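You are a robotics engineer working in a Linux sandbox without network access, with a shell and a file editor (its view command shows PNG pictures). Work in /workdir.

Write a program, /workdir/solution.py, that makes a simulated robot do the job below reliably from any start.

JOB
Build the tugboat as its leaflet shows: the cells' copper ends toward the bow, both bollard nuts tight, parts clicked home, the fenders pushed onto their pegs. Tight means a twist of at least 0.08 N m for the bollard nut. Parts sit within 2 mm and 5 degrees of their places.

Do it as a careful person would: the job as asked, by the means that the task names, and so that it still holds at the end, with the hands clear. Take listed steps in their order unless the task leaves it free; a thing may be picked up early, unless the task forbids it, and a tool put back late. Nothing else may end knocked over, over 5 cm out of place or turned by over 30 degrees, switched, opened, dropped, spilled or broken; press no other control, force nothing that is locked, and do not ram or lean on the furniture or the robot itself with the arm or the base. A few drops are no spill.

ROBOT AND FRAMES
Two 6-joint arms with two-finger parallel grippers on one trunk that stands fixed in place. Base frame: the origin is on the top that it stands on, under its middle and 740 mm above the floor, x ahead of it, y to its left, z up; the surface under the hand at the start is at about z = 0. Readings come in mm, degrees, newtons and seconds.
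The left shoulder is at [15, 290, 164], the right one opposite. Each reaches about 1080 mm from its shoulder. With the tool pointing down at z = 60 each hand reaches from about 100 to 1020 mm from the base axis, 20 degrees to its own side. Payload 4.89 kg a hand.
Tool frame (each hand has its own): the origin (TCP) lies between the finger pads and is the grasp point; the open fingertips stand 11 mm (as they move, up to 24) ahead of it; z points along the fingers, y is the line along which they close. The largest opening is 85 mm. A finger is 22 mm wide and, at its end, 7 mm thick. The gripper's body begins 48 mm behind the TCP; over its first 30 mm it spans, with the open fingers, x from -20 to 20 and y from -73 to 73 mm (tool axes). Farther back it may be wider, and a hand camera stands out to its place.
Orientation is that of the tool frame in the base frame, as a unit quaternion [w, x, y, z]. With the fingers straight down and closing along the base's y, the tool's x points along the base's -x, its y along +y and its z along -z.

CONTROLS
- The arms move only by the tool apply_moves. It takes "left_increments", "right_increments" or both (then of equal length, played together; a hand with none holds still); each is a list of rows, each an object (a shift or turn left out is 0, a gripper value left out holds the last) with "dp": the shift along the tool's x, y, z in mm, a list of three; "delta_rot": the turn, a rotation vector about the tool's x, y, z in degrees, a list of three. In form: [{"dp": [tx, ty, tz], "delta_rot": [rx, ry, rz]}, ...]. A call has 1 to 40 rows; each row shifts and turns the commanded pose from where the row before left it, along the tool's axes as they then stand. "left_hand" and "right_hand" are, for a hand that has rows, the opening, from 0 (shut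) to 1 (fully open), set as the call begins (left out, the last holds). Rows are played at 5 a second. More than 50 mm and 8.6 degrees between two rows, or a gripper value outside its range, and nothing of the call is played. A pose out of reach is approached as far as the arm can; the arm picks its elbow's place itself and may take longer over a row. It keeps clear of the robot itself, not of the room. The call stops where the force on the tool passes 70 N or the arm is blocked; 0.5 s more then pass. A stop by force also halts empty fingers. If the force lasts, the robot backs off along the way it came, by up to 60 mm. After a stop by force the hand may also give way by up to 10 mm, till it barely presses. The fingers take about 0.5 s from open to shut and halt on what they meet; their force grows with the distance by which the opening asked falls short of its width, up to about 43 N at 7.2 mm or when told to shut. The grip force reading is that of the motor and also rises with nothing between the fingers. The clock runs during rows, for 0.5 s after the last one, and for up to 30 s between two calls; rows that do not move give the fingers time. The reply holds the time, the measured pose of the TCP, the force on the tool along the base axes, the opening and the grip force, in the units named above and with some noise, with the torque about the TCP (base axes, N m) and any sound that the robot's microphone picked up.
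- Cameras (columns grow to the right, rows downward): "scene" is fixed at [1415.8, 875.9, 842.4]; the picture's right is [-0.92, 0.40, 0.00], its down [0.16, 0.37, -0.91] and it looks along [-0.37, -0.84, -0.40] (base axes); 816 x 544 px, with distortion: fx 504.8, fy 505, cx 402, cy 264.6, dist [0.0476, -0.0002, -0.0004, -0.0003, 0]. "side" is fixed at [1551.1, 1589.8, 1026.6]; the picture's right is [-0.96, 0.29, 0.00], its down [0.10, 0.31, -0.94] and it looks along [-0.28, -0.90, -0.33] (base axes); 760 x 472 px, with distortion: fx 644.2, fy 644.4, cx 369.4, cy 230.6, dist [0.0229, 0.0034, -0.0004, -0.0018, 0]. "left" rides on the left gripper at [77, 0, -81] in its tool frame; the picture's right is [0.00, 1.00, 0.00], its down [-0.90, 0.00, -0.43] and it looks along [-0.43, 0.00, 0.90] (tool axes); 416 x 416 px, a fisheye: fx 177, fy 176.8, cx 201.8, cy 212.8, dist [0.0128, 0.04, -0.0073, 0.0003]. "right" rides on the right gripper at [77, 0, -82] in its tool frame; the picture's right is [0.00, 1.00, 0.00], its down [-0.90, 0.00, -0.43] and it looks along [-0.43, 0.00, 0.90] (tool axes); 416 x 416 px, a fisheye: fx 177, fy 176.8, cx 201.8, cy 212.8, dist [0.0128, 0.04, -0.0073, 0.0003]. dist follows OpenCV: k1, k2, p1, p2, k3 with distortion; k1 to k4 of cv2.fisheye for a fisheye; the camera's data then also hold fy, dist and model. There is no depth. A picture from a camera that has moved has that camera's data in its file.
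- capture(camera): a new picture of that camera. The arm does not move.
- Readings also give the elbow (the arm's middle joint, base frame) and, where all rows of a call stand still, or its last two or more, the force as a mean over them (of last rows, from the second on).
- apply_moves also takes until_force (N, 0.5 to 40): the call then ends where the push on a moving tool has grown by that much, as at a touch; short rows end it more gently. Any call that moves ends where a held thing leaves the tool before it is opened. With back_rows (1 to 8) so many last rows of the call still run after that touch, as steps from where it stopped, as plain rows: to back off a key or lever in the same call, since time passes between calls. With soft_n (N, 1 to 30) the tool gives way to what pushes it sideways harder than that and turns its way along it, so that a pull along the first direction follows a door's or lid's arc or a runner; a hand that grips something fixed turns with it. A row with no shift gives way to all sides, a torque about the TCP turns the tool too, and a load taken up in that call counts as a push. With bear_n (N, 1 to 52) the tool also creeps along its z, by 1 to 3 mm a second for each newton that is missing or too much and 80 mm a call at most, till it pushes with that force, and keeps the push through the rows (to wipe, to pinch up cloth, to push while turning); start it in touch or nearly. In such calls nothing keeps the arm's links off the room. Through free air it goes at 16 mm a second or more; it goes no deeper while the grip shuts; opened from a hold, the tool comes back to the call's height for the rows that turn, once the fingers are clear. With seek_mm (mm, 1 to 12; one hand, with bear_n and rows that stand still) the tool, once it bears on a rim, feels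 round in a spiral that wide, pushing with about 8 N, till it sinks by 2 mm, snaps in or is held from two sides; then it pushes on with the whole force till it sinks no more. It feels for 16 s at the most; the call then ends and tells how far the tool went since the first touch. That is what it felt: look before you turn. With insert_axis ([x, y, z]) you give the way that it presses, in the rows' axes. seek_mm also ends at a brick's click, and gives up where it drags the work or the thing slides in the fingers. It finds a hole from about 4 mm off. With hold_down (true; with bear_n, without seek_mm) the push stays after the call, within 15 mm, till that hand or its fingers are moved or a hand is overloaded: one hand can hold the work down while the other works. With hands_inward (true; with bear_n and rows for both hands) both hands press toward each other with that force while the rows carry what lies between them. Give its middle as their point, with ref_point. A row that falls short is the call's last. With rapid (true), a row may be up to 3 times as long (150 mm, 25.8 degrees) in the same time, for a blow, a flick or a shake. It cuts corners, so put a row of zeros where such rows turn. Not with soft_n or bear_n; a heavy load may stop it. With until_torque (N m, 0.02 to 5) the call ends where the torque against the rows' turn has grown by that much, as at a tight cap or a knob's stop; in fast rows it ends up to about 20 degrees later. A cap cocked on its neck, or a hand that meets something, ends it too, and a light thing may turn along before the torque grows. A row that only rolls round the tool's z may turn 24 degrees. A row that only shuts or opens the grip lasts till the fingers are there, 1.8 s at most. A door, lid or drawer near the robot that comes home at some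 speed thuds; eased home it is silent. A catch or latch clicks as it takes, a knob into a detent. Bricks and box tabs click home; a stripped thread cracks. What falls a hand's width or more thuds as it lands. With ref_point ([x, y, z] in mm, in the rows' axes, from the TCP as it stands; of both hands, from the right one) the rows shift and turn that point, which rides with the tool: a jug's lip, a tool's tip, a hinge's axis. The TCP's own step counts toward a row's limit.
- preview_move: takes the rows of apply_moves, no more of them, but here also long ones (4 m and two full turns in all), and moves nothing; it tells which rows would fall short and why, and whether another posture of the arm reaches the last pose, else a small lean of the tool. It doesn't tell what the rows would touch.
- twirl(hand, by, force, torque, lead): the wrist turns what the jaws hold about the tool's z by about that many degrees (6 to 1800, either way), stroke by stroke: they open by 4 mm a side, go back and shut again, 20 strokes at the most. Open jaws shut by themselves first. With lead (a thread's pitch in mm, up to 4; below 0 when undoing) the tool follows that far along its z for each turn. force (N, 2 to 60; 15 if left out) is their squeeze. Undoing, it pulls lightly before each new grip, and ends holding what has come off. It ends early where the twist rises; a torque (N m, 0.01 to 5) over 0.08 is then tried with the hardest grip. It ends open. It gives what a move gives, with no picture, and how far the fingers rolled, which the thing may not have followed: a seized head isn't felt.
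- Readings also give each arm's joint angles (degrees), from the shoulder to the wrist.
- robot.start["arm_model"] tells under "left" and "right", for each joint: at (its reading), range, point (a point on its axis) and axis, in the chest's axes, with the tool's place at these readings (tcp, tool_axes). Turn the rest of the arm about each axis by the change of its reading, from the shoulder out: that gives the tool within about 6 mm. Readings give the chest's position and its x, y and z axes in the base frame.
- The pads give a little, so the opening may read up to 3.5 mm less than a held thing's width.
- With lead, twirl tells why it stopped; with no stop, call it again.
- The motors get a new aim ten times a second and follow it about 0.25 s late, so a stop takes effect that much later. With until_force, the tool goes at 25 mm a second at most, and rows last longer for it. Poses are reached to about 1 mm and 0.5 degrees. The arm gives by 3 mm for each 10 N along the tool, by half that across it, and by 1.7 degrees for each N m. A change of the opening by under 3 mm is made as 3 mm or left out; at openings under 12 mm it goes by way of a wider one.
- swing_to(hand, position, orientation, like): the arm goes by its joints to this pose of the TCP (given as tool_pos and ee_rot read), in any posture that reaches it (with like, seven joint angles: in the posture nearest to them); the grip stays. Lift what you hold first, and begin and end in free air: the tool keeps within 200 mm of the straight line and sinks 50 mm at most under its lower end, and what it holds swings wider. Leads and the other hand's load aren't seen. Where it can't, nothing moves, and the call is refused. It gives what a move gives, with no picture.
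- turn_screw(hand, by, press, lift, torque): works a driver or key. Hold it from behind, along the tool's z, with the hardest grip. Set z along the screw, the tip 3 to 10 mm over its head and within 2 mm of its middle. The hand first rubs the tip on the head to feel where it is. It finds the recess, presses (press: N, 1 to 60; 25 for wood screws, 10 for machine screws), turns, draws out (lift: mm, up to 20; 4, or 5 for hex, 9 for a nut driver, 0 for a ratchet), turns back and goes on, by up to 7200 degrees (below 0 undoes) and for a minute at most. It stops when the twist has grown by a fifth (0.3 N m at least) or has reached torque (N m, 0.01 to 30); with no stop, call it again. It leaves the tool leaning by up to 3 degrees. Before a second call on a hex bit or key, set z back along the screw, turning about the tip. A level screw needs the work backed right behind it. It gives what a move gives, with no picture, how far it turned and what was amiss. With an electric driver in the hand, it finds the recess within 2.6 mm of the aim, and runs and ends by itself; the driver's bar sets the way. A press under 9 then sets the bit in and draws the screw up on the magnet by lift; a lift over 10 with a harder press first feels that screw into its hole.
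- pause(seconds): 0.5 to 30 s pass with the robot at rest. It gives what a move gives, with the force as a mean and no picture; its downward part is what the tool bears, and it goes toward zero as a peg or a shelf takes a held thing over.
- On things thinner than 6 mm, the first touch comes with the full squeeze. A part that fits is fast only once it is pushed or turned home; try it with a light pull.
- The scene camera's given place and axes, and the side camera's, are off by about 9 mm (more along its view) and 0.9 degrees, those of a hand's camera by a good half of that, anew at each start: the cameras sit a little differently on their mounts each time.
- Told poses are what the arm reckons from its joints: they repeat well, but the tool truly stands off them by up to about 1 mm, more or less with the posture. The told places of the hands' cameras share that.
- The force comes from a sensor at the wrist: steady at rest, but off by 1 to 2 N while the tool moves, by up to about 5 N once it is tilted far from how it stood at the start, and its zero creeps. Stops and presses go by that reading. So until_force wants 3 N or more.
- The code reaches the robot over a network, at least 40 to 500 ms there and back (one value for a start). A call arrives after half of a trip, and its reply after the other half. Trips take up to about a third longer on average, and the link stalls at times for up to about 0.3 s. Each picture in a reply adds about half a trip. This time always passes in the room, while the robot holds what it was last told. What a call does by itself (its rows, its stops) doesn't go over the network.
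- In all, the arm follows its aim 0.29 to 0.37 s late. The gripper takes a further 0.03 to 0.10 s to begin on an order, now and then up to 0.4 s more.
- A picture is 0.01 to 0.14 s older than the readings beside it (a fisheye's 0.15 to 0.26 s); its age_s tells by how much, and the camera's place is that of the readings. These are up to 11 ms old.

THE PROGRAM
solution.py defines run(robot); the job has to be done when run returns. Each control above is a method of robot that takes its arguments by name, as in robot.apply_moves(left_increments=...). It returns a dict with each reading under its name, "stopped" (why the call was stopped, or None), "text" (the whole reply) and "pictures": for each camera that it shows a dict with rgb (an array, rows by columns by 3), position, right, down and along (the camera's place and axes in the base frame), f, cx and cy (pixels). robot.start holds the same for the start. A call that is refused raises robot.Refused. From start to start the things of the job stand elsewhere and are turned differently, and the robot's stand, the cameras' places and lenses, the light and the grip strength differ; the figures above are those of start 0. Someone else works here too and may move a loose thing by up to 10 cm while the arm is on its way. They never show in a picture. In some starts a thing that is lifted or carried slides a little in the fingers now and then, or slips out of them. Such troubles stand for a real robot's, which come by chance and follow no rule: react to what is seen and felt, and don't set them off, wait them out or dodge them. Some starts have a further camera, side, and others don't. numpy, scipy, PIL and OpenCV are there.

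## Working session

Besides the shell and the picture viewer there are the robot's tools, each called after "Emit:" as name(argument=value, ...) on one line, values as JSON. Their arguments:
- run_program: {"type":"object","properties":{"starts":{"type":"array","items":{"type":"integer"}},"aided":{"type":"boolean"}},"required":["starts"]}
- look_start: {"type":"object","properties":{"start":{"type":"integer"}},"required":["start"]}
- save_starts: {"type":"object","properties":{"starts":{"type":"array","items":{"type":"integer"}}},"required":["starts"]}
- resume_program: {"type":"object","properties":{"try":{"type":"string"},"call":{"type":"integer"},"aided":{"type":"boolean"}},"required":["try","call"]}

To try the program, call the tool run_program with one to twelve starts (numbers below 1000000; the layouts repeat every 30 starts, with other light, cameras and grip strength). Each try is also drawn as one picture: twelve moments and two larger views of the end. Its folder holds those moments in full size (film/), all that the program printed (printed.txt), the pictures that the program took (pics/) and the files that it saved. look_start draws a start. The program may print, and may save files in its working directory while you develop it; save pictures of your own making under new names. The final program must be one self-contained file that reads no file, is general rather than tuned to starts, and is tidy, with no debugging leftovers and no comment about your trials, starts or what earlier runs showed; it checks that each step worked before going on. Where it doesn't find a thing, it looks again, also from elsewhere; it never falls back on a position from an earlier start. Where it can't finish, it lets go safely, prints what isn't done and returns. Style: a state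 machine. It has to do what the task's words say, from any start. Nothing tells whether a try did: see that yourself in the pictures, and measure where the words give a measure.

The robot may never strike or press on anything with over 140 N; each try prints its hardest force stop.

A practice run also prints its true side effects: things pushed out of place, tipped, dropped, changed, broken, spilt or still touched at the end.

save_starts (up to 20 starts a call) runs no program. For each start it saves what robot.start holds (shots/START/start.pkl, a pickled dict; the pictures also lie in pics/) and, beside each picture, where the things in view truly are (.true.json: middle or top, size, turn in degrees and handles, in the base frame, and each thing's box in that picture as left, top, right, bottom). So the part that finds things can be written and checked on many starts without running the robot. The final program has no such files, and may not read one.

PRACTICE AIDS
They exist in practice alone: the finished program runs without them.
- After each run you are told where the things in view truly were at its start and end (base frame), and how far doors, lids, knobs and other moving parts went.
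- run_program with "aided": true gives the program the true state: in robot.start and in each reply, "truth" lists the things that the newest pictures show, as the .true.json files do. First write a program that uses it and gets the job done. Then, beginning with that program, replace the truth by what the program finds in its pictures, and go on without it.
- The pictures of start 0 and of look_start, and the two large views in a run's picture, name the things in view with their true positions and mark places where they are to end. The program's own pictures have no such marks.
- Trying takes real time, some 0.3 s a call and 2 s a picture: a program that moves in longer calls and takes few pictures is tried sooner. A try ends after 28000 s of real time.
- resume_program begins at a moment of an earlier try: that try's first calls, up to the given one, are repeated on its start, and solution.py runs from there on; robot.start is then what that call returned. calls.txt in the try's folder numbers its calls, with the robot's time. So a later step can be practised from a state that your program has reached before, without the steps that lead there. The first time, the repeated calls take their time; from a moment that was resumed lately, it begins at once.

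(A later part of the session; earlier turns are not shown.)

```bash
cd /workdir && cat src/30_view.py
```

```text
# ---------------------------------------------------------------------------------------------
# Pictures, and fitting shapes to them
# ---------------------------------------------------------------------------------------------

# How the paints look under neutral light. A colour is given by its redness, its yellowness and its
# brightness against the surroundings; a paint by streaks: share, both ends, spread of tint and light.
LOOKS = {
    MAT: [(0.85, (-0.14, 0.09, -0.05), (-0.16, 0.09, 0.05), 0.018, 0.12),
          (0.15, (-0.09, 0.16, -0.1), (-0.2, 0.08, -0.3), 0.03, 0.25)],
    BENCH: [(0.7, (-0.01, 0.04, -0.05), (-0.02, 0.02, 0.08), 0.017, 0.12),
            (0.3, (-0.02, 0, -0.05), (0.08, 0.17, 0), 0.025, 0.18)],
    WHITE: [(0.5, (0, 0.05, 0.2), (0, 0, 0.9), 0.025, 0.2),
            (0.5, (0.06, 0.12, 0.3), (-0.05, 0.12, -0.3), 0.03, 0.2)],
    BLACK: [(0.7, (0.06, 0.07, -1.1), (0.02, 0.03, -0.5), 0.025, 0.35),
            (0.3, (-0.07, 0.08, -1.4), (-0.03, 0.07, -0.3), 0.08, 0.2)],
    YELLOW: [(0.8, (0, 0.35, 0.3), (0.32, 1.11, -0.2), 0.045, 0.32),
             (0.2, (-0.02, 0.08, 0.6), (0, 0.35, 0.3), 0.04, 0.3)],
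    RED: [(1, (0.33, 0.22, -0.1), (1.37, 0.66, -0.12), 0.04, 0.3)],
    GREEN: [(1, (-0.3, 0.15, -0.09), (-0.75, 0.22, -0.35), 0.055, 0.3)],
    COPPER: [(1, (0.08, 0.28, -0.1), (0.64, 0.92, -0.36), 0.057, 0.33)],
    TAN: [(0.3, (0, 0, 0.55), (0, 0.2, 0.25), 0.03, 0.2),
          (0.7, (-0.04, 0.17, 0.2), (0.35, 0.6, -0.05), 0.03, 0.25)],
    STEEL: [(0.4, (0, 0, 0.9), (0.05, 0.1, 0), 0.03, 0.25),
            (0.6, (-0.19, 0.09, -0.65), (0.03, 0.05, -0.2), 0.035, 0.25)],
    BLUE: [(1, (-0.03, -0.2, 0.3), (-0.5, -1.17, -0.54), 0.045, 0.35)],
    CREAM: [(1, (-0.01, 0.04, 0.7), (0.02, 0.22, -0.3), 0.04, 0.2)],
    GREY: [(1, (0.01, 0.02, 0.6), (0.02, 0.04, -0.2), 0.025, 0.25)],
    WOOD: [(1, (0.2, 0.2, 0.1), (0.9, 0.7, -0.2), 0.15, 0.35)],
}
MAT_TINT = np.array([0.95, 1.11, 0.94])
COLOUR_AXES = (np.linspace(-1.5, 2.0, 141), np.linspace(-1.6, 1.3, 88), np.linspace(-1.8, 1.2, 16))


def streak(colours, start, end, tint, light):
    """The density, at these colours, of a paint that lies between two colours."""
    spread = np.array([tint, tint, light])
    way, off = np.subtract(end, start) / spread, (colours - start) / spread
    off = off - np.clip(off @ way / (way @ way), 0, 1)[:, None] * way
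    return (1 + (off ** 2).sum(1) / 6) ** -4.5 / spread.prod() / (1 + np.linalg.norm(way) / 2.7)


@functools.lru_cache(maxsize=None)
def densities():
    """For each paint, how common each colour is on it."""
    grid = np.stack(np.meshgrid(*COLOUR_AXES, indexing="ij"), -1).reshape(-1, 3)
    table = np.full((NOTHING + 1, len(grid)), 0.02, np.float32)
    for paint, streaks in LOOKS.items():
        table[paint] += sum(share * streak(grid, *rest) for share, *rest in streaks)
    table[ANY], table[NOTHING] = table[WHITE:ANY].max(0), table[:ANY].mean(0)
    return table


def sample(image, uv):
    """Bilinear values of an image at any array of pixel places."""
    flat = np.asarray(uv, np.float32).reshape(-1, 2)
    count = len(flat)
    rows = np.resize(flat, (count // 1024 + 1, 1024, 2)) if count else np.zeros((1, 1, 2), np.float32)
    values = cv2.remap(image, rows, None, cv2.INTER_LINEAR, borderMode=cv2.BORDER_REPLICATE)
    return values.reshape(-1, *image.shape[2:])[:count].reshape(*np.shape(uv)[:-1], *image.shape[2:])


def sureness(strength):
    return strength ** 2 / (strength ** 2 + 0.07 ** 2)


@dataclass(eq=False)
class Camera:
    """What has been learnt about a hand camera: how it sits on its mount, and its colour cast."""
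    mount: np.ndarray = field(default_factory=lambda: np.eye(4))
    cast: np.ndarray = field(default_factory=lambda: np.ones(3))


class View:
    """A picture from a hand camera, with the place it was taken from."""

    FIELD = 63.0
    WAYS = 8

    def __init__(self, picture, camera, tool, opening):
        self.rgb = np.asarray(picture["rgb"], np.uint8)
        self.focal = np.array([picture["f"], picture["fy"]])
        self.centre = np.array([picture["cx"], picture["cy"]])
        self.bend = np.array(picture["dist"], float)
        self.told = shift(*picture["position"])
        axes = np.column_stack([picture[key] for key in ("right", "down", "along")])
        self.told[:3, :3] = Rotation.from_matrix(axes).as_matrix()
        self.camera, self.tool, self.opening = camera, tool, round(min(opening, WIDEST))
        self.smooth = cv2.GaussianBlur(self.rgb.astype(np.float32), (0, 0), 0.6)
        self.level = cv2.GaussianBlur(self.smooth.mean(2), (0, 0), 2.0) + 25
        self.layers, self.drawn = {}, None

    @property
    def pose(self):
        return self.told @ self.camera.mount

    @property
    def eye(self):
        return self.pose[:3, 3]

    def _bent(self, theta):
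        k, t2 = self.bend, theta * theta
        return theta * (1 + t2 * (k[0] + t2 * (k[1] + t2 * (k[2] + t2 * k[3]))))

    def pixels(self, points):
        pose = self.pose
        local = (points - pose[:3, 3]) @ pose[:3, :3]
        out = np.maximum(np.hypot(local[..., 0], local[..., 1]), 1e-9)
        scale = self._bent(np.minimum(np.arctan2(out, local[..., 2]), 1.6)) / out
        return local[..., :2] * scale[..., None] * self.focal + self.centre

    def flow(self, points):
        """The pixels of points, and how these move with each axis of space."""
        uv = self.pixels(points + np.vstack([np.zeros(3), 0.2 * np.eye(3)])[:, None])
        return uv[0], ((uv[1:] - uv[0]) / 0.2).transpose(1, 2, 0)

    def shows(self, points):
        """Which points lie in the lens's field and are not behind the gripper."""
        pose = self.pose
        inside = unit(points - pose[:3, 3]) @ pose[:3, 2] > np.cos(np.radians(self.FIELD))
        inside[inside] = ~hidden(points[inside], pose[:3, 3], gripper(self.opening, 0.5), self.tool)
        return inside

    def features(self):
        """Redness, yellowness and brightness against the surroundings, for each pixel."""
        whiteness = np.clip((self.smooth.min(2, keepdims=True) - 215) / 35, 0, 1)
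        rgb = self.smooth / (self.camera.cast.astype(np.float32) ** (1 - whiteness))
        grey = rgb.mean(2) + 8
        small = cv2.resize(np.minimum(grey, 255).astype(np.uint8), None, fx=0.25, fy=0.25)
        around = cv2.resize(cv2.medianBlur(small, 21), grey.shape[::-1])
        brightness = np.log(grey / np.maximum(around, 8)) + 0.35 * whiteness[..., 0] ** 2
        red, green, blue = rgb.transpose(2, 0, 1)
        return (red - green) / grey, ((red + green) / 2 - blue) / grey, brightness

    def colours(self):
        """Each pixel's column in the table of densities."""
        index = 0
        for values, axis in zip(self.features(), COLOUR_AXES):
            cell = np.clip(np.rint((values - axis[0]) / (axis[1] - axis[0])), 0, len(axis) - 1)
            index = index * len(axis) + cell.astype(np.int32)
        return index.ravel()

    def ridges(self):
        """For each of a few directions and each pixel, how surely an edge is crossed there."""
        du, dv = (cv2.Sobel(self.smooth, cv2.CV_32F, *d, scale=0.125) for d in ((1, 0), (0, 1)))
        uu, uv, vv = ((a * b).sum(2) for a, b in ((du, du), (du, dv), (dv, dv)))
        maps = []
        for c, s in circle((0, 0), 1, 2 * self.WAYS)[:self.WAYS].astype(np.float32):
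            over = np.maximum(c * c * uu + 2 * c * s * uv + s * s * vv, 0)
            steep = np.sqrt(over) - 0.8 * np.sqrt(np.maximum(uu + vv - over, 0))
            maps.append((255 * sureness(np.maximum(steep, 0) / self.level)).astype(np.uint8).ravel())
        return np.array(maps)

    def rays(self):
        """The directions, in the camera's frame, of every other pixel of every other row."""
        v, u = np.mgrid[:self.level.shape[0]:2, :self.level.shape[1]:2] + 0.5
        flat = (np.column_stack([u.ravel(), v.ravel()]) - self.centre) / self.focal
        thetas = np.linspace(0, 1.5, 100)
        theta = np.interp(np.linalg.norm(flat, axis=1), self._bent(thetas), thetas)[:, None]
        return np.hstack([unit(flat) * np.sin(theta), np.cos(theta)]).astype(np.float32)

    def backdrop(self, others):
        """For each pixel, how far off the known (shape, pose) pairs are, and their paint."""
        keys = [(shape, (inverse(pose) @ self.pose).tobytes()) for shape, pose in others]
        if self.drawn is None or self.drawn[0] != keys:
            depths, paints = np.full(len(self.rays), np.inf, np.float32), np.full(len(self.rays), NOTHING, np.uint8)
            for key, (shape, pose) in zip(keys, others):
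                if key not in self.layers:
                    depth, paint = sight(np.zeros(3), self.rays, [(shape, inverse(self.pose) @ pose)])
                    met = np.flatnonzero(np.isfinite(depth)).astype(np.int32)
                    self.layers[key] = met, depth[met].astype(np.float32), paint[met].astype(np.uint8)
                met, depth, paint = self.layers[key]
                first = depth < depths[met]
                depths[met[first]], paints[met[first]] = depth[first], paint[first]
            rows, columns = self.level.shape
            self.drawn = keys, *(a.reshape(rows // 2, columns // 2).repeat(2, 0).repeat(2, 1).ravel()
                                 for a in (depths, paints))
        return self.drawn[1:]

    def sees(self, points, others):
        """Which points are shown and not behind any of the known things."""
        depths = self.backdrop(others)[0][self.cells(self.pixels(points))]
        return self.shows(points) & (depths > np.linalg.norm(points - self.eye, axis=1) - 4)

    def odds(self, paints, cells, others):
        """How much the pixels speak for these paints rather than for what is known to be there."""
        table, colours = densities(), self.colours[cells]
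        otherwise = 0.7 * table[self.backdrop(others)[1][cells], colours] + 0.3 * table[NOTHING, colours]
        return np.log(np.minimum(table[paints, colours] / otherwise, 12) + 0.1)

    def cells(self, uv):
        """Flat indices of the nearest pixels."""
        rows, columns = self.level.shape
        whole = (uv + 0.5).astype(np.int32)
        return np.clip(whole[..., 1], 0, rows - 1) * columns + np.clip(whole[..., 0], 0, columns - 1)

    def find_edges(self, uv, across, reach):
        """How far along its normal the picture's edge lies from each pixel, and how sure that is."""
        steps = np.arange(-reach - 1.5, reach + 1.6, 0.5)
        places = uv[:, None] + across[:, None] * steps[:, None]
        beside = np.column_stack([across[:, 1], -across[:, 0]])[:, None]
        left, middle, right = (sample(self.smooth, places + k * beside) for k in (-1, 0, 1))
        profile = (left + 2 * middle + right) / 4
        over = np.linalg.norm(profile[:, 4:] - profile[:, :-4], axis=-1) / 2
        steep = np.maximum(over - 0.3 * np.linalg.norm(right - left, axis=-1)[:, 2:-2], 0)
        peak = (steep[:, 1:-1] >= steep[:, :-2]) & (steep[:, 1:-1] > steep[:, 2:])
        strength = steep[:, 1:-1] / sample(self.level, uv)[:, None]
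        merit = peak * np.sqrt(strength) * np.exp(-0.5 * (steps[3:-3] / (0.7 * reach)) ** 2)
        best, rows = merit.argmax(1), np.arange(len(uv))
        before, at, after = (steep[rows, best + k] for k in range(3))
        fine = 0.5 * (before - after) / np.minimum(before - 2 * at + after, -1e-6)
        return steps[best + 3] + 0.5 * np.clip(fine, -1, 1), peak[rows, best] * sureness(strength[rows, best])


def sight(eye, rays, others):
    """How far each ray goes before it meets one of some (shape, pose) pairs, and the paint there."""
    depths, paints = np.full(len(rays), np.inf), np.full(len(rays), NOTHING)
    for shape, pose in others:
        middle = carry(pose, shape.middle) - eye
        near = np.flatnonzero(middle @ middle - np.maximum(rays @ middle, 0) ** 2 < shape.radius ** 2)
        if len(near):
            depth, paint = shape.cast(carry(inverse(pose), eye), rays[near] @ pose[:3, :3])
            first = depth < depths[near]
            depths[near[first]], paints[near[first]] = depth[first], paint[first]
    return depths, paints


def hidden(points, eye, shape, pose):
    return sight(eye, unit(points - eye), [(shape, pose)])[0] < np.linalg.norm(points - eye, axis=1) - 1.5


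class Outline:
    """The edge points of a placed shape that a view shows."""

    def __init__(self, shape, pose, view, others=()):
        eye = carry(inverse(pose), view.eye)
        points, ways = shape.edges(eye)
        beside = np.cross(ways, unit(points - eye))
        both_sides = points + 0.45 * unit(beside) * np.array([1, -1])[:, None, None]
        depth, paints = (a.reshape(2, -1) for a in shape.cast(eye, unit(both_sides.reshape(-1, 3) - eye)))
        seen = depth.max(0) > np.linalg.norm(points - eye, axis=1) - 0.7
        seen &= np.linalg.norm(beside, axis=1) > 0.25
        seen[seen] = view.sees(carry(pose, points[seen]), others)
        self.index = np.flatnonzero(seen)
        self.points = carry(pose, points[seen])
        self.uv, self.flow = view.flow(self.points)
        way = np.einsum("nij,nj->ni", self.flow, ways[seen] @ pose[:3, :3].T)
        self.length = np.linalg.norm(way, axis=1) * shape.spacing
        self.across = unit(way[:, ::-1] * (1, -1))
        self.contrast = paints[0, seen] != paints[1, seen]

    def equations(self, view, reach, about):
        """Rows, pixel errors and weights that tie a small motion about a point to the picture."""
        error, sure = view.find_edges(self.uv, self.across, reach)
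        gradient = np.einsum("ni,nij->nj", self.across, self.flow)
        rows = np.hstack([gradient, np.radians(np.cross(self.points - about, gradient))])
        return rows, error, sure * np.where(self.contrast, 1.0, 0.35) / (1 + (error / (0.3 * reach)) ** 2)


def displaced(uv, flow, levers, steps):
    """The pixels of points after each of many small motions."""
    motion = np.concatenate([flow, np.radians(np.cross(levers[:, None], flow))], axis=2)
    moves = steps.astype(np.float32) @ motion.reshape(-1, 6).T.astype(np.float32)
    return uv.astype(np.float32) + moves.reshape(len(steps), -1, 2)


def scores(shape, pose, views, steps=np.zeros((1, 6)), others=()):
    """How well the pictures bear out a shape after each small step, and the most they could."""
    about = carry(pose, shape.middle)
    total, most = np.zeros(len(steps)), 0.0
    for view in views:
        edge = Outline(shape, pose, view, others)
        cells = view.cells(displaced(edge.uv, edge.flow, edge.points - about, steps))
        way = np.rint(np.arctan2(edge.across[:, 1], edge.across[:, 0]) / np.pi * view.WAYS).astype(int)
        weight, bar = edge.length * np.where(edge.contrast, 1, 0.5), np.where(edge.contrast, 0.4, 0.25)
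        total += (view.ridges[way % view.WAYS, cells] / np.float32(255) - bar) @ weight
        most += (1 - bar) @ weight

        eye = carry(inverse(pose), view.eye)
        skin = shape.skin[((eye - shape.skin[:, :3]) * shape.skin[:, 3:6]).sum(1) > 0]
        thinning = 1 + len(skin) // 400
        skin = skin[::thinning]
        points = carry(pose, skin[:, :3])
        seen = view.sees(points, others) & ~hidden(points, view.eye, shape, pose) & (skin[:, 7] != ANY)
        skin, points = skin[seen], points[seen]
        uv, flow = view.flow(points)
        normals = skin[:, 3:6] @ pose[:3, :3].T
        pixels = np.abs((np.cross(flow[:, 0], flow[:, 1]) * normals).sum(1)) * skin[:, 6] * thinning
        cells = view.cells(displaced(uv, flow, points - about, steps))
        pixels *= min(0.1, 0.3 * edge.length.sum() / (pixels.sum() + 1))
        total += view.odds(skin[:, 7].astype(int), cells, others) @ pixels
        most += 2 * pixels.sum()
    return total, most


def fit(shape, pose, views, slack, others=(), reaches=(2.5, 2, 1.5), axes=np.eye(3)):
    """Draw a pose onto the pictures' edges. Slack is how far it may go along and about the axes."""
    frame = np.kron(np.eye(2), axes)
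    prior = frame @ np.diag(3 / np.square(slack)) @ frame.T
    gone = np.zeros(6)
    for reach in reaches:
        about = carry(pose, shape.middle)
        normal, pull = prior.copy(), -prior @ gone
        for view in views:
            rows, error, weight = Outline(shape, pose, view, others).equations(view, reach, about)
            normal += (rows.T * weight) @ rows
            pull += rows.T @ (weight * error)
        step = np.linalg.solve(normal, pull)
        pose, gone = nudge(pose, step, about), gone + step
    return pose


def climb(shape, pose, views, spread, others=(), rounds=5, cost=None):
    """Search round a pose, ever more finely, for the one that the pictures bear out best."""
    dice = np.random.default_rng(0)
    for level in range(rounds):
        steps = dice.normal(size=(400, 6)) * (dice.random((400, 6)) < 0.7) * spread * 0.65 ** level
        steps[0] = 0
        total, most = scores(shape, pose, views, steps, others)
        if cost:
            total = total - most * cost(pose, steps)
        best = steps[np.argsort(-total)[:8]]
        alike = np.abs(best - best[0]) <= 1.5 * np.asarray(spread) * 0.65 ** level
        pose = nudge(pose, best[alike.all(1)].mean(0), carry(pose, shape.middle))
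    return pose


def calibrate(shape, pose, views):
    """Correct a camera's mount from its views of a standing thing, and return that thing's pose."""
    camera, about = views[0].camera, carry(pose, shape.middle)
    slack = np.array([20, 20, 0.3, 0.02, 0.02, 10, 6, 6, 6, 1, 1, 1])
    marks = shape.corners[::20]
    seen = [climb(shape, pose, [view], [8, 8, 5, 1, 1, 1.5], rounds=7) for view in views]
    pixels = np.array([view.pixels(carry(place, marks)) for view, place in zip(views, seen)])

    def misses(step):
        camera.mount = nudge(np.eye(4), step[6:], np.zeros(3))
        points = carry(nudge(pose, step[:6], about), marks)
        return np.append(np.array([view.pixels(points) for view in views]) - pixels, step / slack)

    gone = least_squares(misses, np.zeros(12), loss="soft_l1", x_scale=slack).x
    misses(gone)
    pose = nudge(pose, gone[:6], about)
    prior = np.diag(3 / slack ** 2)
    for reach in (4, 3, 2.5, 2, 2, 1.5, 1.5):
        about = carry(pose, shape.middle)
        normal, pull = prior.copy(), -prior @ gone
        for view in views:
            rows, error, weight = Outline(shape, pose, view).equations(view, reach, about)
            from_eye = rows[:, 3:] + np.radians(np.cross(about - view.eye, rows[:, :3]))
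            rows = np.hstack([rows, -rows[:, :3] @ view.pose[:3, :3], -from_eye @ view.pose[:3, :3]])
            normal += (rows.T * weight) @ rows
            pull += rows.T @ (weight * error)
        step = np.linalg.solve(normal, pull)
        pose, gone = nudge(pose, step[:6], about), gone + step
        camera.mount = camera.mount @ nudge(np.eye(4), step[6:], np.zeros(3))
    return pose
```

```bash
cd /workdir && cat src/40_find.py src/50_arm.py
```

```text
# ---------------------------------------------------------------------------------------------
# Finding things
# ---------------------------------------------------------------------------------------------

GRID = 3.0
SURE = 0.3


@dataclass(eq=False)
class Thing:
    kind: Kind
    pose: np.ndarray

    @property
    def placed(self):
        return self.kind.shape, self.pose

    @property
    def middle(self):
        return carry(self.pose, self.kind.shape.middle)

    def overlaps(self, other):
        return any(a.kind.shape.distance(carry(inverse(a.pose), b.middle[None]))[0] < 2
                   for a, b in ((self, other), (other, self)))


def ground(points, others):
    """The level and the paint of whatever is uppermost at each point's place on the bench."""
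    eye = np.append(points[:, :2].mean(0), 2e4)
    rays = unit(points * (1, 1, 0) - eye)
    depths, paints = sight(eye, rays, others)
    return np.maximum(eye[2] + depths * rays[:, 2], 0), paints


def mismatch(kind, a, b):
    """The angle between two poses of a part, leaving out the turns that don't change it."""
    twins = [a] + [a @ twin for twin in kind.twins]
    if kind.round:
        return min(angle(twin[:3, 2], b[:3, 2]) for twin in twins)
    return min(np.linalg.norm(spin(inverse(twin) @ b)) for twin in twins)


def resting(kind, down, yaw):
    """The pose of a part that lies on a level surface with its middle over the origin."""
    axis = np.cross(down, -EZ)
    tip = turn(unit(axis) if axis.any() else EX, angle(np.array(down, float), -EZ))
    pose = turn(EZ, yaw) @ tip @ shift(*-kind.shape.middle)
    return shift(z=-carry(pose, kind.shape.corners)[:, 2].min()) @ pose


@functools.lru_cache(maxsize=None)
def restings(kind):
    poses = []
    for down, yaw in itertools.product(kind.downs, range(0, 360, 30)):
        pose = resting(kind, down, yaw)
        if all(mismatch(kind, pose, other) > 12 for other in poses):
            poses.append(pose)
    return poses


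def unrest(kind, others):
    """A cost for steps from a pose that leave a part afloat, sunk in or leaning for no reason."""
    def cost(pose, steps):
        points = carry(pose, kind.shape.cloud[::1 + len(kind.shape.cloud) // 250])
        levels, _ = ground(points, others)
        turns = np.radians(steps[:, 3:])
        rise = steps[:, 2:3] + turns @ np.cross(points - carry(pose, kind.shape.middle), EZ).T
        gap = (points[:, 2] - levels + rise).min(1) / 3
        downs = unit(np.cross(turns, EZ) - EZ) @ pose[:3, :3]
        if kind.round:
            downs = np.column_stack([np.hypot(downs[:, 0], downs[:, 1]), 0 * gap, downs[:, 2]])
        known = unit(np.array(kind.downs, float))
        known = np.vstack([known, *(carry(twin, known) for twin in kind.twins)])
        lean = np.linalg.norm(downs[:, None] - known, axis=2).min(1) / (0.6 if np.ptp(levels) > 3 else 0.12)
        return 0.15 * gap ** 2 / (1 + gap ** 2) + 0.12 * lean ** 2 / (1 + lean ** 2)
    return cost


def nearest(views, point, count):
    """The views that show a point, the closest first."""
    showing = [view for view in views if view.shows(point[None])[0]]
    return sorted(showing, key=lambda view: np.linalg.norm(view.eye - point))[:count]


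class Patch:
    """A stretch of the bench, and the pixels at which some views show it."""

    def __init__(self, views, middle, half, others, ceiling=22.0):
        ticks = [np.arange(m - h, m + h + 1, GRID) for m, h in zip(middle, half)]
        self.size = tuple(map(len, ticks))
        self.points = np.array(list(itertools.product(*ticks, [0.0])))
        self.points[:, 2], paints = ground(self.points, others)
        self.open = (self.points[:, 2] < ceiling) & (paints != WOOD)
        self.views, self.samples = views, []
        over = self.points + 9 * EZ
        for view in views:
            seen = np.flatnonzero(view.sees(over, others) & self.open)
            weight = (200 / np.linalg.norm(over[seen] - view.eye, axis=1)) ** 4
            self.samples.append((seen, weight, view.cells(view.pixels(over[seen]))))

    def spots(self, kind, count, others):
        """The likeliest places for a kind of part."""
        areas = np.bincount(kind.shape.skin[:, 7].astype(int), kind.shape.skin[:, 6])[:ANY]
        paints = np.flatnonzero(areas > 0.1 * areas.sum())[:, None]
        total, weights = np.full(len(self.points), -0.05), np.full(len(self.points), 0.05)
        for view, (seen, weight, cells) in zip(self.views, self.samples):
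            total[seen] += weight * np.maximum(view.odds(paints, cells, others).max(0), -1)
            weights[seen] += weight
        merit = (total / weights).reshape(self.size)
        merit = cv2.GaussianBlur(merit, (0, 0), 0.33 * kind.shape.radius / GRID).ravel()
        spots = []
        while len(spots) < count and merit.max() > -0.8:
            spots.append(self.points[merit.argmax()])
            merit[np.linalg.norm((self.points - spots[-1])[:, :2], axis=1) < max(kind.shape.radius, 18)] = -9
        return spots


def rate(kind, pose, views, others):
    """What the pictures say for a part that lies so, and that as a share of the most they could."""
    total, most = scores(kind.shape, pose, views, others=others)
    total = total[0] - most * unrest(kind, others)(pose, np.zeros((1, 6)))[0]
    return total, total / (most + 20)


def polish(kind, pose, views, others, rough=1.0):
    spread = rough * np.array([2.5, 2.5, 2.5, 8, 8, 8]) * np.repeat([1, min(1, 25 / kind.shape.radius)], 3)
    return climb(kind.shape, pose, views, spread, others, cost=unrest(kind, others))


def identify(kind, spot, views, others, kept=4):
    """The pose in which a part best explains the pictures of a spot, with its rating."""
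    reach = 6 + 0.3 * min(kind.shape.radius, 50)
    ticks = np.linspace(-reach, reach, 9)
    steps = np.array(list(itertools.product(ticks, ticks, (0,), (0,), (0,), (-10, 0, 10))))
    around = spot + np.insert(circle((0, 0), 0.6 * kind.shape.radius, 8), 2, 0, axis=1)
    levels = np.unique(np.round(np.quantile(ground(around, others)[0], (0.15, 0.85)) / 4.5) * 4.5)
    trials = []
    for rest, level in itertools.product(restings(kind), levels):
        pose = shift(*spot[:2], level) @ rest
        total, _ = scores(kind.shape, pose, views[:3], steps, others)
        trials.append((total.max(), nudge(pose, steps[total.argmax()], carry(pose, kind.shape.middle))))
    picked = []
    for _, pose in sorted(trials, key=lambda trial: -trial[0]):
        if len(picked) < kept and all(mismatch(kind, pose, other) > 25 for other in picked):
            picked.append(pose)
    poses = [polish(kind, pose, views, others) for pose in picked]
    pose = polish(kind, max(poses, key=lambda p: rate(kind, p, views, others)[0]), views, others, 0.6)
    return *rate(kind, pose, views, others), pose


def search(wanted, patch, others):
    """Things on a patch, up to the wanted number of each kind. Kinds that look alike compete."""
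    finds = []
    for kind, count in wanted.items():
        sure = 0
        for spot in patch.spots(kind, count + 3, others):
            views = nearest(patch.views, spot, 4)
            if len(views) > 1 and sure < count:
                _, share, pose = identify(kind, spot, views, others)
                sure += share > 2.3 * SURE
                finds.append((share, Thing(kind, pose)))
    things = []
    for share, thing in sorted(finds, key=lambda find: -find[0]):
        room = sum(other.kind is thing.kind for other in things) < wanted[thing.kind]
        if share > SURE and room and not any(thing.overlaps(other) for other in things):
            things.append(thing)
    return things


def take_stock(wanted, patch, others):
    """Search group by group, so that each find explains its part of the pictures away."""
    things = []
    for group in ALIKE:
        known = others + [thing.placed for thing in things]
        things += search({kind: wanted[kind] for kind in group if wanted.get(kind)}, patch, known)
    return things


def balance(views, mat):
    """Learn a camera's colour cast from the green of the mat."""
    points = carry(mat, [(x, y, 0) for x in range(-140, 141, 10) for y in range(-300, 301, 10)])
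    colours = np.concatenate([sample(view.smooth, view.pixels(points[view.shows(points)])) for view in views])
    tints = colours / (colours.mean(1, keepdims=True) + 1)
    tint = np.median(tints, axis=0)
    tint = np.median(tints[np.linalg.norm(tints - tint, axis=1) < 0.1], axis=0)
    views[0].camera.cast = tint / tint.mean() / MAT_TINT
    for view in views:
        vars(view).pop("colours", None)


def find_fixtures(hull, views):
    """The poses of the bench's front edge, the mat and the leaflet, sought round the hull."""
    others = [(HULL.shape, hull)]
    x, y = hull[:2, 3]
    for kind, pose, spread in ((WORKMAT, shift(x + 62, y, MAT_TOP), (20, 20, 0, 0, 0, 2)),
                               (BENCHTOP, shift(x + 260, y), (40, 0, 0, 0, 0, 2)),
                               (LEAFLET, shift(x - 135, y / 2), (20, 50, 0, 0, 0, 4))):
        for rough in (1, 1, 0.4):
            pose = climb(kind.shape, pose, views, rough * np.array(spread), others)
        others.append((kind.shape, pose))
    return others

# ---------------------------------------------------------------------------------------------
# The arms
# ---------------------------------------------------------------------------------------------

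UPPER_ARM, FOREARM, WRIST_LINK, WRIST_BACK, SIDESTEP = 425.0, 392.0, 100.0, 242.0, 134.0
DOWN = turn(EY, 180)
HAND_BALLS = np.array([(0, 0, -190, 42), (0, 0, -150, 42), (0, 0, -110, 45), (75, 0, -102, 28),
                       (-40, 0, -100, 27), (0, 40, -75, 36), (0, -40, -75, 36), (0, 0, -10, 40)], float)


class Trouble(Exception):
    """A step did not go as it should."""


def raised(pose, by):
    return shift(z=by) @ pose


def stance(point, yaw, tilt=0.0, seen_at=(0, 0, 0)):
    """A pose of the tool that has a point at a place of its own frame. Tilt lowers the camera."""
    return shift(*point) @ turn(EZ, yaw) @ turn(EY, -tilt) @ DOWN @ shift(*-np.array(seen_at, float))


def slant(tool):
    return angle(tool[:3, 2], -EZ)


def gap(shape, pose, others, limit):
    """How far a placed shape is from other (shape, pose) pairs, if that is under the limit."""
    least, corners = limit, carry(pose, shape.corners)
    low, high = corners.min(0) - limit, corners.max(0) + limit
    for other, place in others:
        theirs = carry(place, other.corners)
        if (theirs.min(0) < high).all() and (theirs.max(0) > low).all():
            points = carry(inverse(pose) @ place, other.cloud)
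            near = ((points > shape.corners.min(0) - limit) & (points < shape.corners.max(0) + limit)).all(1)
            least = min(least, shape.distance(points[near]).min(initial=limit))
            near = ((corners > theirs.min(0) - limit) & (corners < theirs.max(0) + limit)).all(1)
            least = min(least, other.distance(carry(inverse(place), corners[near])).min(initial=limit))
    return least


class Hand:
    """One arm with its gripper and camera, and its latest readings."""

    def __init__(self, name, side, start):
        self.name, self.side, self.camera = name, side, Camera()
        self.base = np.add(start["arm_model"][name]["point"][0], start["chest position"])
        self.load = None
        self.read(start)

    def read(self, reply):
        w, *xyz = reply[f"{self.name}_ee_rot"]
        self.pose = shift(*reply[f"{self.name}_tool_pos"])
        self.pose[:3, :3] = Rotation.from_quat([*xyz, w]).as_matrix()
        self.opening = reply[f"{self.name}_grip_width"]
        self.force = np.array(reply[f"{self.name}_contact_force"])

    def posture(self, tool):
        """The wrist's roll and balls that cover the arm at a pose, or None where it can't get."""
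        wrist = tool[:3, 3] - WRIST_BACK * tool[:3, 2] - self.base
        if np.hypot(*wrist[:2]) < 2 * SIDESTEP:
            return None
        swing = np.arctan2(wrist[1], wrist[0]) + self.side * np.arcsin(SIDESTEP / np.hypot(*wrist[:2]))
        ahead, left = np.array([np.cos(swing), np.sin(swing), 0]), np.array([-np.sin(swing), np.cos(swing), 0])
        link = np.cross(tool[:3, 2], left)
        knuckle = wrist - WRIST_LINK * unit(link)
        reach = np.hypot(knuckle @ ahead, knuckle[2])
        if np.linalg.norm(link) < 0.45 or not 200 < reach < UPPER_ARM + FOREARM - 20:
            return None
        lift = np.arctan2(knuckle[2], knuckle @ ahead) + np.arccos(
            (reach ** 2 + UPPER_ARM ** 2 - FOREARM ** 2) / (2 * reach * UPPER_ARM))
        elbow, inward = UPPER_ARM * (np.cos(lift) * ahead + np.sin(lift) * EZ), -self.side * SIDESTEP * left
        limbs = ((0.7 * inward, 1.18 * inward, 60, 3), (1.03 * inward, 1.03 * inward + elbow, 51, 18),
                 (1.1 * inward + elbow, elbow, 58, 3), (elbow, knuckle - inward, 40, 10),
                 (knuckle - 1.1 * inward, knuckle, 45, 4), (knuckle, wrist, 45, 3))
        balls = [np.linspace([*(self.base + a), r], [*(self.base + b), r], n) for a, b, r, n in limbs]
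        balls.append(np.column_stack([carry(tool, HAND_BALLS[:, :3]), HAND_BALLS[:, 3]]))
        return heading([-tool[:3, 0] @ link, -tool[:3, 1] @ link]), np.concatenate(balls)

    def line(self, start, goal, step, turning=8.0):
        """Poses on the straight way between two, rolled the way that the wrist's range allows."""
        swing = unit(np.cross(start[:3, 2], goal[:3, 2])) * angle(start[:3, 2], goal[:3, 2])
        twist = spin(inverse(turn(swing, 1) @ start) @ goal)[2]

        def at(share):
            pose = turn(swing, share) @ start @ turn(EZ, twist * share)
            pose[:3, 3] = start[:3, 3] + share * (goal - start)[:3, 3]
            return pose

        rolls = [posture[0] for posture in map(self.posture, map(at, np.linspace(0, 1, 5))) if posture]
        if rolls:
            twist += np.unwrap(rolls, period=360)[-1] - rolls[-1]
        count = max(np.linalg.norm((goal - start)[:3, 3]) / step, np.hypot(np.linalg.norm(swing), twist) / turning)
        return [at(share) for share in np.linspace(0, 1, int(count) + 2)[1:]]


class Body:
    """The robot's moves, and the room that they need."""

    def __init__(self, robot):
        self.robot = robot
        self.left, self.right = Hand("left", 1, robot.start), Hand("right", -1, robot.start)
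        self.hands = self.left, self.right
        self.sounds = []

    def other(self, hand):
        return self.right if hand is self.left else self.left

    def note(self, reply):
        for hand in self.hands:
            hand.read(reply)
        if reply.get("heard"):
            self.sounds.append(reply["heard"])
        return reply["stopped"]

    def play(self, hand, path, opening=None, **options):
        """Lead a hand through poses. Returns why it was stopped, or None."""
        steps = [inverse(a) @ b for a, b in zip([hand.pose] + path, path)]
        rows = [{"dp": np.round(s[:3, 3], 4).tolist(), "delta_rot": np.round(spin(s), 4).tolist()} for s in steps]
        if opening is not None:
            options[f"{hand.name}_hand"] = float(np.clip(opening / WIDEST, 0, 1))
        for first in range(0, len(rows), 40):
            options[f"{hand.name}_increments"] = rows[first:first + 40]
            stopped = self.note(self.robot.apply_moves(**options))
            if stopped:
                return stopped
        return None

    def still(self, hand, rows=1, opening=None, **options):
        return self.play(hand, [hand.pose] * rows, opening, **options)

    def go(self, hand, path, opening=None):
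        stopped = self.play(hand, path + path[-1:], opening)
        if stopped or np.linalg.norm((hand.pose - path[-1])[:3, 3]) > 20:
            raise Trouble(stopped or f"the {hand.name} hand fell short")

    def settle(self, hand, goal, within=0.3):
        """Get to a nearby pose as exactly as the arm can."""
        for _ in range(4):
            if np.linalg.norm((hand.pose - goal)[:3, 3]) < within and abs(spin(inverse(goal) @ hand.pose)).max() < 0.4:
                break
            self.go(hand, hand.line(hand.pose, goal, 15))

    def feel(self, hand, goal, force=4.0):
        """Go slowly toward a pose. Returns whether something was met on the way."""
        return bool(self.play(hand, hand.line(hand.pose, goal, 4, 2), until_force=force))

    def snap(self, hand):
        picture = self.robot.capture(camera=hand.name)["pictures"][hand.name]
        return View(picture, hand.camera, hand.pose, hand.opening)
```

```bash
cd /workdir && cat src/60_shop.py src/80_states.py dev/hook.py tmp/lib.py tmp/det.py mk.sh; ls dev tmp runs
```

```text
# ---------------------------------------------------------------------------------------------
# What is known to be on the bench, and getting about over it
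# ---------------------------------------------------------------------------------------------

CRUISE = 62.0


class Shop(Body):
    """The robot among the things that it has seen."""

    def __init__(self, robot):
        super().__init__(robot)
        self.boat = None
        self.fixtures = {}
        self.loose = []

    def others(self, *without):
        things = [self.boat, *self.fixtures.values(), *self.loose]
        return [thing.placed for thing in things if thing and thing not in without]

    def arm_gap(self, hand, tool, roll=165):
        """How far the arm keeps from the leaflet at a pose; minus infinity where it can't get."""
        posture = hand.posture(tool)
        if posture is None or abs(posture[0]) > roll:
            return -np.inf
        if LEAFLET not in self.fixtures:
            return np.inf
        points = carry(self.fixtures[LEAFLET].pose, LEAFLET.shape.cloud)
        return (cdist(posture[1][:, :3], points) - posture[1][:, 3:]).min()

    def apart(self, hand, tool, theirs):
        """How far the arms keep from each other with their tools at these poses."""
        postures = hand.posture(tool), self.other(hand).posture(theirs)
        if None in postures:
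            return np.inf
        (_, a), (_, b) = postures
        return (cdist(a[:, :3], b[:, :3]) - a[:, 3:] - b[:, 3]).min()

    def travel(self, hand, goal, opening=None):
        """Go up, across and down to a pose, no higher than the things on the way ask for."""
        shapes = [(gripper(round(hand.opening if opening is None else opening)), np.eye(4))]
        shapes += [hand.load.placed] if hand.load else []
        far = np.linalg.norm((goal - hand.pose)[:2, 3]) > 70
        step, others = 30 if hand.load else 45, self.others()
        allowed = min(5.0, *(self.arm_gap(hand, tool, 180) - 3 for tool in (hand.pose, goal)))

        def clear(tool):
            return self.arm_gap(hand, tool, 174) > allowed and self.apart(hand, tool, self.other(hand).pose) > 8 and all(
                gap(shape, tool @ place, others, 14) > 12
                and carry(tool @ place, shape.corners)[:, 2].min() > far * CRUISE for shape, place in shapes)

        for level in max(hand.pose[2, 3], goal[2, 3]) + np.arange(0, 300, 15):
            up, over = (raised(pose, level - pose[2, 3]) for pose in (hand.pose, goal))
            if clear(up) and clear(over) and all(map(clear, hand.line(up, over, 30))):
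                if level > hand.pose[2, 3] + 1:
                    self.go(hand, hand.line(hand.pose, up, step))
                across = hand.line(hand.pose, over, step)
                down = hand.line(over, goal, step) if level > goal[2, 3] + 1 else []
                return self.go(hand, across + [over] * bool(down) + down, opening)
        raise Trouble(f"no free way for the {hand.name} hand")

    def park(self, hand):
        """Take a hand out of the way, as far to its own side as the leaflet allows."""
        homes = [stance((x, hand.side * y, z), 0) for x, y, z in (
            (480, 500, 300), (500, 440, 380), (520, 390, 460), (540, 350, 520), (540, 310, 540))]
        if all(np.linalg.norm((hand.pose - home)[:3, 3]) > 10 for home in homes) or self.arm_gap(hand, hand.pose) < 5:
            self.travel(hand, max(homes, key=lambda home: min(self.arm_gap(hand, home), 20)))

    def vantage(self, hand, point, tool):
        """A pose to look at a point from: the one given, or that leant so as to clear the leaflet."""
        leans = [turn(EZ, 0)] + [turn(axis, by) for by in (10, 20, 30)
                                 for axis in (-EY, hand.side * EX, unit(hand.side * EX - EY))]
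        for lean in leans:
            leant = shift(*point) @ lean @ shift(*-point) @ tool
            if self.arm_gap(hand, leant) > 6 and gap(gripper(WIDEST), leant, self.others(), 14) > 12:
                return leant
        return None

    def look(self, hand, aims):
        """Pictures from such poses as there is room for. An aim holds the arguments of stance."""
        self.park(self.other(hand))
        views = []
        for aim in aims:
            tool = self.vantage(hand, np.array(aim[0], float), stance(*aim))
            if tool is not None:
                self.travel(hand, tool, WIDEST)
                views.append(self.snap(hand))
        return views

# ---------------------------------------------------------------------------------------------
# The state machine
# ---------------------------------------------------------------------------------------------


class Builder(Shop):
    """Each state is a method that does one step, checks it and returns the next state."""

    def wake(self):
        for hand in self.hands:
            self.go(hand, hand.line(hand.pose, raised(hand.pose, max(340 - hand.pose[2, 3], 1)), 45))
        for hand in sorted(self.hands, key=lambda hand: -hand.side * hand.pose[1, 3]):
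            self.travel(hand, stance((500, hand.side * 240, 340), 0), WIDEST)
        return self.find_hull

    def find_hull(self):
        """Find the hull and the things round it roughly, from high up."""
        for x in (0, 60, -50):
            self.wide = []
            for hand in self.hands:
                for place, tilt in (((540 + x, hand.side * 180, 260), 0), ((440 + x, hand.side * 240, 300), -30)):
                    self.travel(hand, stance(place, 0, tilt))
                    self.wide.append(self.snap(hand))
            for views in (self.wide[:2], self.wide[2:]):
                for pose in search(HULL, Patch(views, (500, 0), (250, 400), []), 1, []):
                    self.boat = Thing(HULL, shift(*pose[:2, 3], MAT_TOP) @ turn(EZ, heading(pose[:2, 0])))
                    self.note_fixtures()
                    return self.calibrate
        raise Trouble("the hull is nowhere to be seen")

    def note_fixtures(self):
        for hand in self.hands:
            balance([view for view in self.wide if view.camera is hand.camera], shift(*self.boat.pose[:3, 3] + 62 * EX))
        found = find_fixtures(self.boat.pose, self.wide)[1:]
        self.fixtures = {kind: Thing(kind, pose) for kind, (_, pose) in zip((WORKMAT, BENCHTOP, LEAFLET), found)}

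    def calibrate(self):
        """Learn how each camera sits on its hand, from views all round the hull."""
        for hand in self.hands:
            point = self.boat.pose[:3, 3] + 30 * EZ
            views = self.look(hand, [(point, -hand.side * yaw, tilt, seen_at) for yaw, tilt, seen_at in (
                (-80, 0, (30, 0, 85)), (0, 20, (10, 30, 95)), (0, -20, (50, -40, 105)), (90, 0, (0, 0, 80)),
                (80, 10, (80, 40, 95)), (130, -20, (20, -30, 90)), (170, 15, (60, 0, 110)))])
            if len(views) < 4:
                raise Trouble("there is no room to look at the hull")
            self.boat.pose = calibrate(HULL.shape, self.boat.pose, views)
            if rate(HULL, self.boat.pose, views, [])[1] < 0.5:
                raise Trouble("the views of the hull do not agree")
            self.wide += views[-1:]
        self.note_fixtures()
        return self.survey

    def survey(self):
        """Look the whole bench over for the parts that are not yet known."""
        x, y = self.fixtures[WORKMAT].pose[:2, 3]
        views = []
        for hand in sorted(self.hands, key=lambda hand: abs(hand.pose[1, 3])):
            views += self.look(hand, [((x + dx * way, y + hand.side * dy, 0), 0, 0, (77, 0, 130))
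                                      for dy, way in ((100, 1), (240, -1), (370, 1)) for dx in (-125, 0, 125)])
        self.views = views
        for hand in self.hands:
            self.park(hand)
        return None


def run(robot):
    builder = Builder(robot)
    state = builder.wake
    while state:
        state = state()
    print({k.name: (np.round(t.pose[:2, 3]).tolist(), round(spin(t.pose)[2], 1)) for k, t in builder.fixtures.items()}, len(builder.views))

import pickle, time
_snap = Body.snap
_n = [0]
def _s(self, hand):
    r = self.robot.capture(camera=hand.name); p = r["pictures"][hand.name]
    q = dict(p); q['tool'] = (hand.pose[:3, 3], hand.pose[:3, :3]); q['width'] = hand.opening; q['truth'] = r.get('truth')
    import inspect
    tag = [f.function for f in inspect.stack() if f.function in vars(Builder)][-1:]
    q['state'] = dict(boat=self.boat and self.boat.pose, fix={k.name: t.pose for k, t in self.fixtures.items()}, loose=[(t.kind.name, t.pose) for t in self.loose],
                      mount=hand.camera.mount, cast=hand.camera.cast, load=hand.load and (hand.load.kind.name, hand.load.pose), seated=[(t.kind.name, t.pose) for t in getattr(self, 'seated', [])])
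    pickle.dump(q, open(f'v{_n[0]:03d}_{hand.name[0]}_{"".join(tag)}.pkl', 'wb')); _n[0] += 1
    v = View(p, hand.camera, hand.pose, hand.opening); v.truth = q['truth']; return v
Body.snap = _s
_note = Body.note
def _nt(self, r):
    x = [k + ' ' + str(v) for k, v in r.items() if 'leant' in k]
    if x: print('LEANT', x, r['clock'], r['left_tool_pos'], r['right_tool_pos'])
    self.clock = r['clock']
    return _note(self, r)
Body.note = _nt
import sys,pickle,glob,os,time
SRC=sorted(glob.glob('/workdir/src/*.py'))
exec(compile(''.join(open(f).read() for f in SRC),'solution','exec'))
from PIL import Image
np.set_printoptions(suppress=True,precision=2,linewidth=160)
def sheet(ims,cols,path):
    ims=list(ims)
    while len(ims)%cols: ims.append(np.zeros_like(ims[0]))
    Image.fromarray(np.vstack([np.hstack(ims[i:i+cols]) for i in range(0,len(ims),cols)])).save(path)
def load(pat,cam):
    V=[]
    for f in sorted(glob.glob(pat)):
        p=pickle.load(open(f,'rb'));T=shift(*p['tool'][0]);T[:3,:3]=p['tool'][1]
        v=View(p,cam,T,p['width']);v.name=f;v.truth=p.get('truth');V.append(v)
    return V
def crop(v,Tg,span,n,items=(),g=1.0,text=None):
    Tg=np.array(Tg,float);a=unit(Tg-v.eye);r=v.pose[:3,0]-a*(a@v.pose[:3,0])
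    r=unit(r);d=np.cross(a,r);s=span/n
    jj,ii=np.meshgrid(np.arange(n)-n/2,np.arange(n)-n/2)
    uv=v.pixels(Tg+jj[...,None]*r*s+ii[...,None]*d*s).astype(np.float32)
    im=cv2.remap(v.rgb,uv,None,cv2.INTER_CUBIC);im=(255*(im/255)**g).astype(np.uint8).copy()
    for sh,T in items:
        o=Outline(sh,T,v);W=o.points-v.eye
        W=W*((np.linalg.norm(Tg-v.eye))/(W@a))[:,None]+v.eye-Tg
        for (x,y),c in zip(np.column_stack([W@r,W@d])/s+n/2,o.contrast):
            if abs(x)<3000 and abs(y)<3000: cv2.circle(im,(int(x*8),int(y*8)),7,(255,0,255) if c else (0,255,255),-1,cv2.LINE_AA,3)
    if text: cv2.putText(im,text,(2,12),0,0.42,(255,255,0),1,cv2.LINE_AA)
    return im
def overlay(v,items,k=2):
    im=cv2.resize(v.rgb,None,fx=k,fy=k,interpolation=cv2.INTER_CUBIC)
    for sh,T in items:
        o=Outline(sh,T,v)
        for (x,y),c in zip((o.uv+.5)*k-.5,o.contrast): cv2.circle(im,(int(x*8),int(y*8)),5,(255,0,255) if c else (0,255,255),-1,cv2.LINE_AA,3)
    return im
def named(truth,n): return [t for t in truth if n in t['name']]
def run_views(d,pat='*'):
    fs=sorted(glob.glob(f'runs/{d}/v*.pkl'));cam={}
    for h in 'lr':
        g=[f for f in fs if os.path.basename(f)[5]==h]
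        st=pickle.load(open(g[-1],'rb'))['state'];cam[h]=Camera(st['mount'],st['cast'])
    V=[]
    for f in sorted(glob.glob(f'runs/{d}/v{pat}.pkl')):
        v=load(f,cam[os.path.basename(f)[5]])[0];v.state=pickle.load(open(f,'rb'))['state'];v.name=os.path.basename(f)[:-4];V.append(v)
    return V
exec(open('tmp/lib.py').read())
PARTS=[k for g in ALIKE for k in g];KN={k.name:k for k in PARTS+[WORKMAT,BENCHTOP,LEAFLET]}
def work(d):
    t0=time.time();V=run_views(d,'*survey')[:18];st=V[-1].state
    tr=list({(t['name'],tuple(t['centre'])):t for v in V for t in v.truth or []}.values())
    others=[(HULL.shape,st['boat'])]+[(KN[k].shape,p) for k,p in st['fix'].items()]
    patch=Patch(V,st['fix']['mat'][:2,3]+[10,0],(200,480),others);ims=[];out=[]
    T=take_stock({k:k.count for k in PARTS},patch,others)
    for k in PARTS:
        P=[t for t in T if t.kind is k]
        for t in P:
            m=t.middle;vs=nearest(V,m,4);sc=rate(k,t.pose,vs,others)
            c=[x for x in tr if x['name'].endswith(k.name)]
            e=min(np.linalg.norm(x['centre']-m) for x in c) if c else 0
            out.append(f"{k.name[:6]} {sc[1]:.2f}"+(f" e{e:.0f}" if e>2.5 else ''))
            if k not in(DECK,FENDER): ims.append(np.vstack([crop(vs[0],m,2.8*k.shape.radius,110,[t.placed] if i else [],text=None if i else f'{k.name[:6]} {sc[1]:.2f}') for i in(0,1)]))
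        if len(P)<k.count: out.append(f'MISSING {k.name}')
    print(d,round(time.time()-t0),'; '.join(out),flush=True)
    while len(ims)<14: ims.append(ims[0]*0)
    return np.hstack(ims)
from multiprocessing import Pool
cv2.setNumThreads(1)
with Pool(2) as p: sheet(p.map(work,sys.argv[1:],1),1,'tmp/a.png')
#!/bin/bash
cd /workdir; cat src/*.py "$@" > solution.py; python -m pyflakes solution.py 2>/dev/null; python -c "import ast;ast.parse(open('solution.py').read())"
dev:
e1.py
e2.py
e3.py
e4.py
e5.py
hook.py
t1.py
xlib.py

runs:
003_start0
004_start13
005_start1
005_start15
005_start17
005_start6
005_start7
005_start9
006_start18
006_start5
007_start13
008_start0
008_start15
009_start105
009_start15
009_start45
009_start75
010_start1
010_start11
010_start15
010_start27
010_start6

tmp:
a.png
a.py
b.png
cal.py
cal13.py
camlib.py
col1.py
col2.py
col3.py
colours.pkl
d13.py
det.py
dim.py
fithull.py
fitparts.py
fix.pkl
lib.py
m13.npy
mounts.pkl
mounts2.pkl
ov.py
ov0.png
ov10.png
ov2.py
ov20.png
ps.log
refit.py
s0_left.png
s0_right.png
s0_scene.png
```

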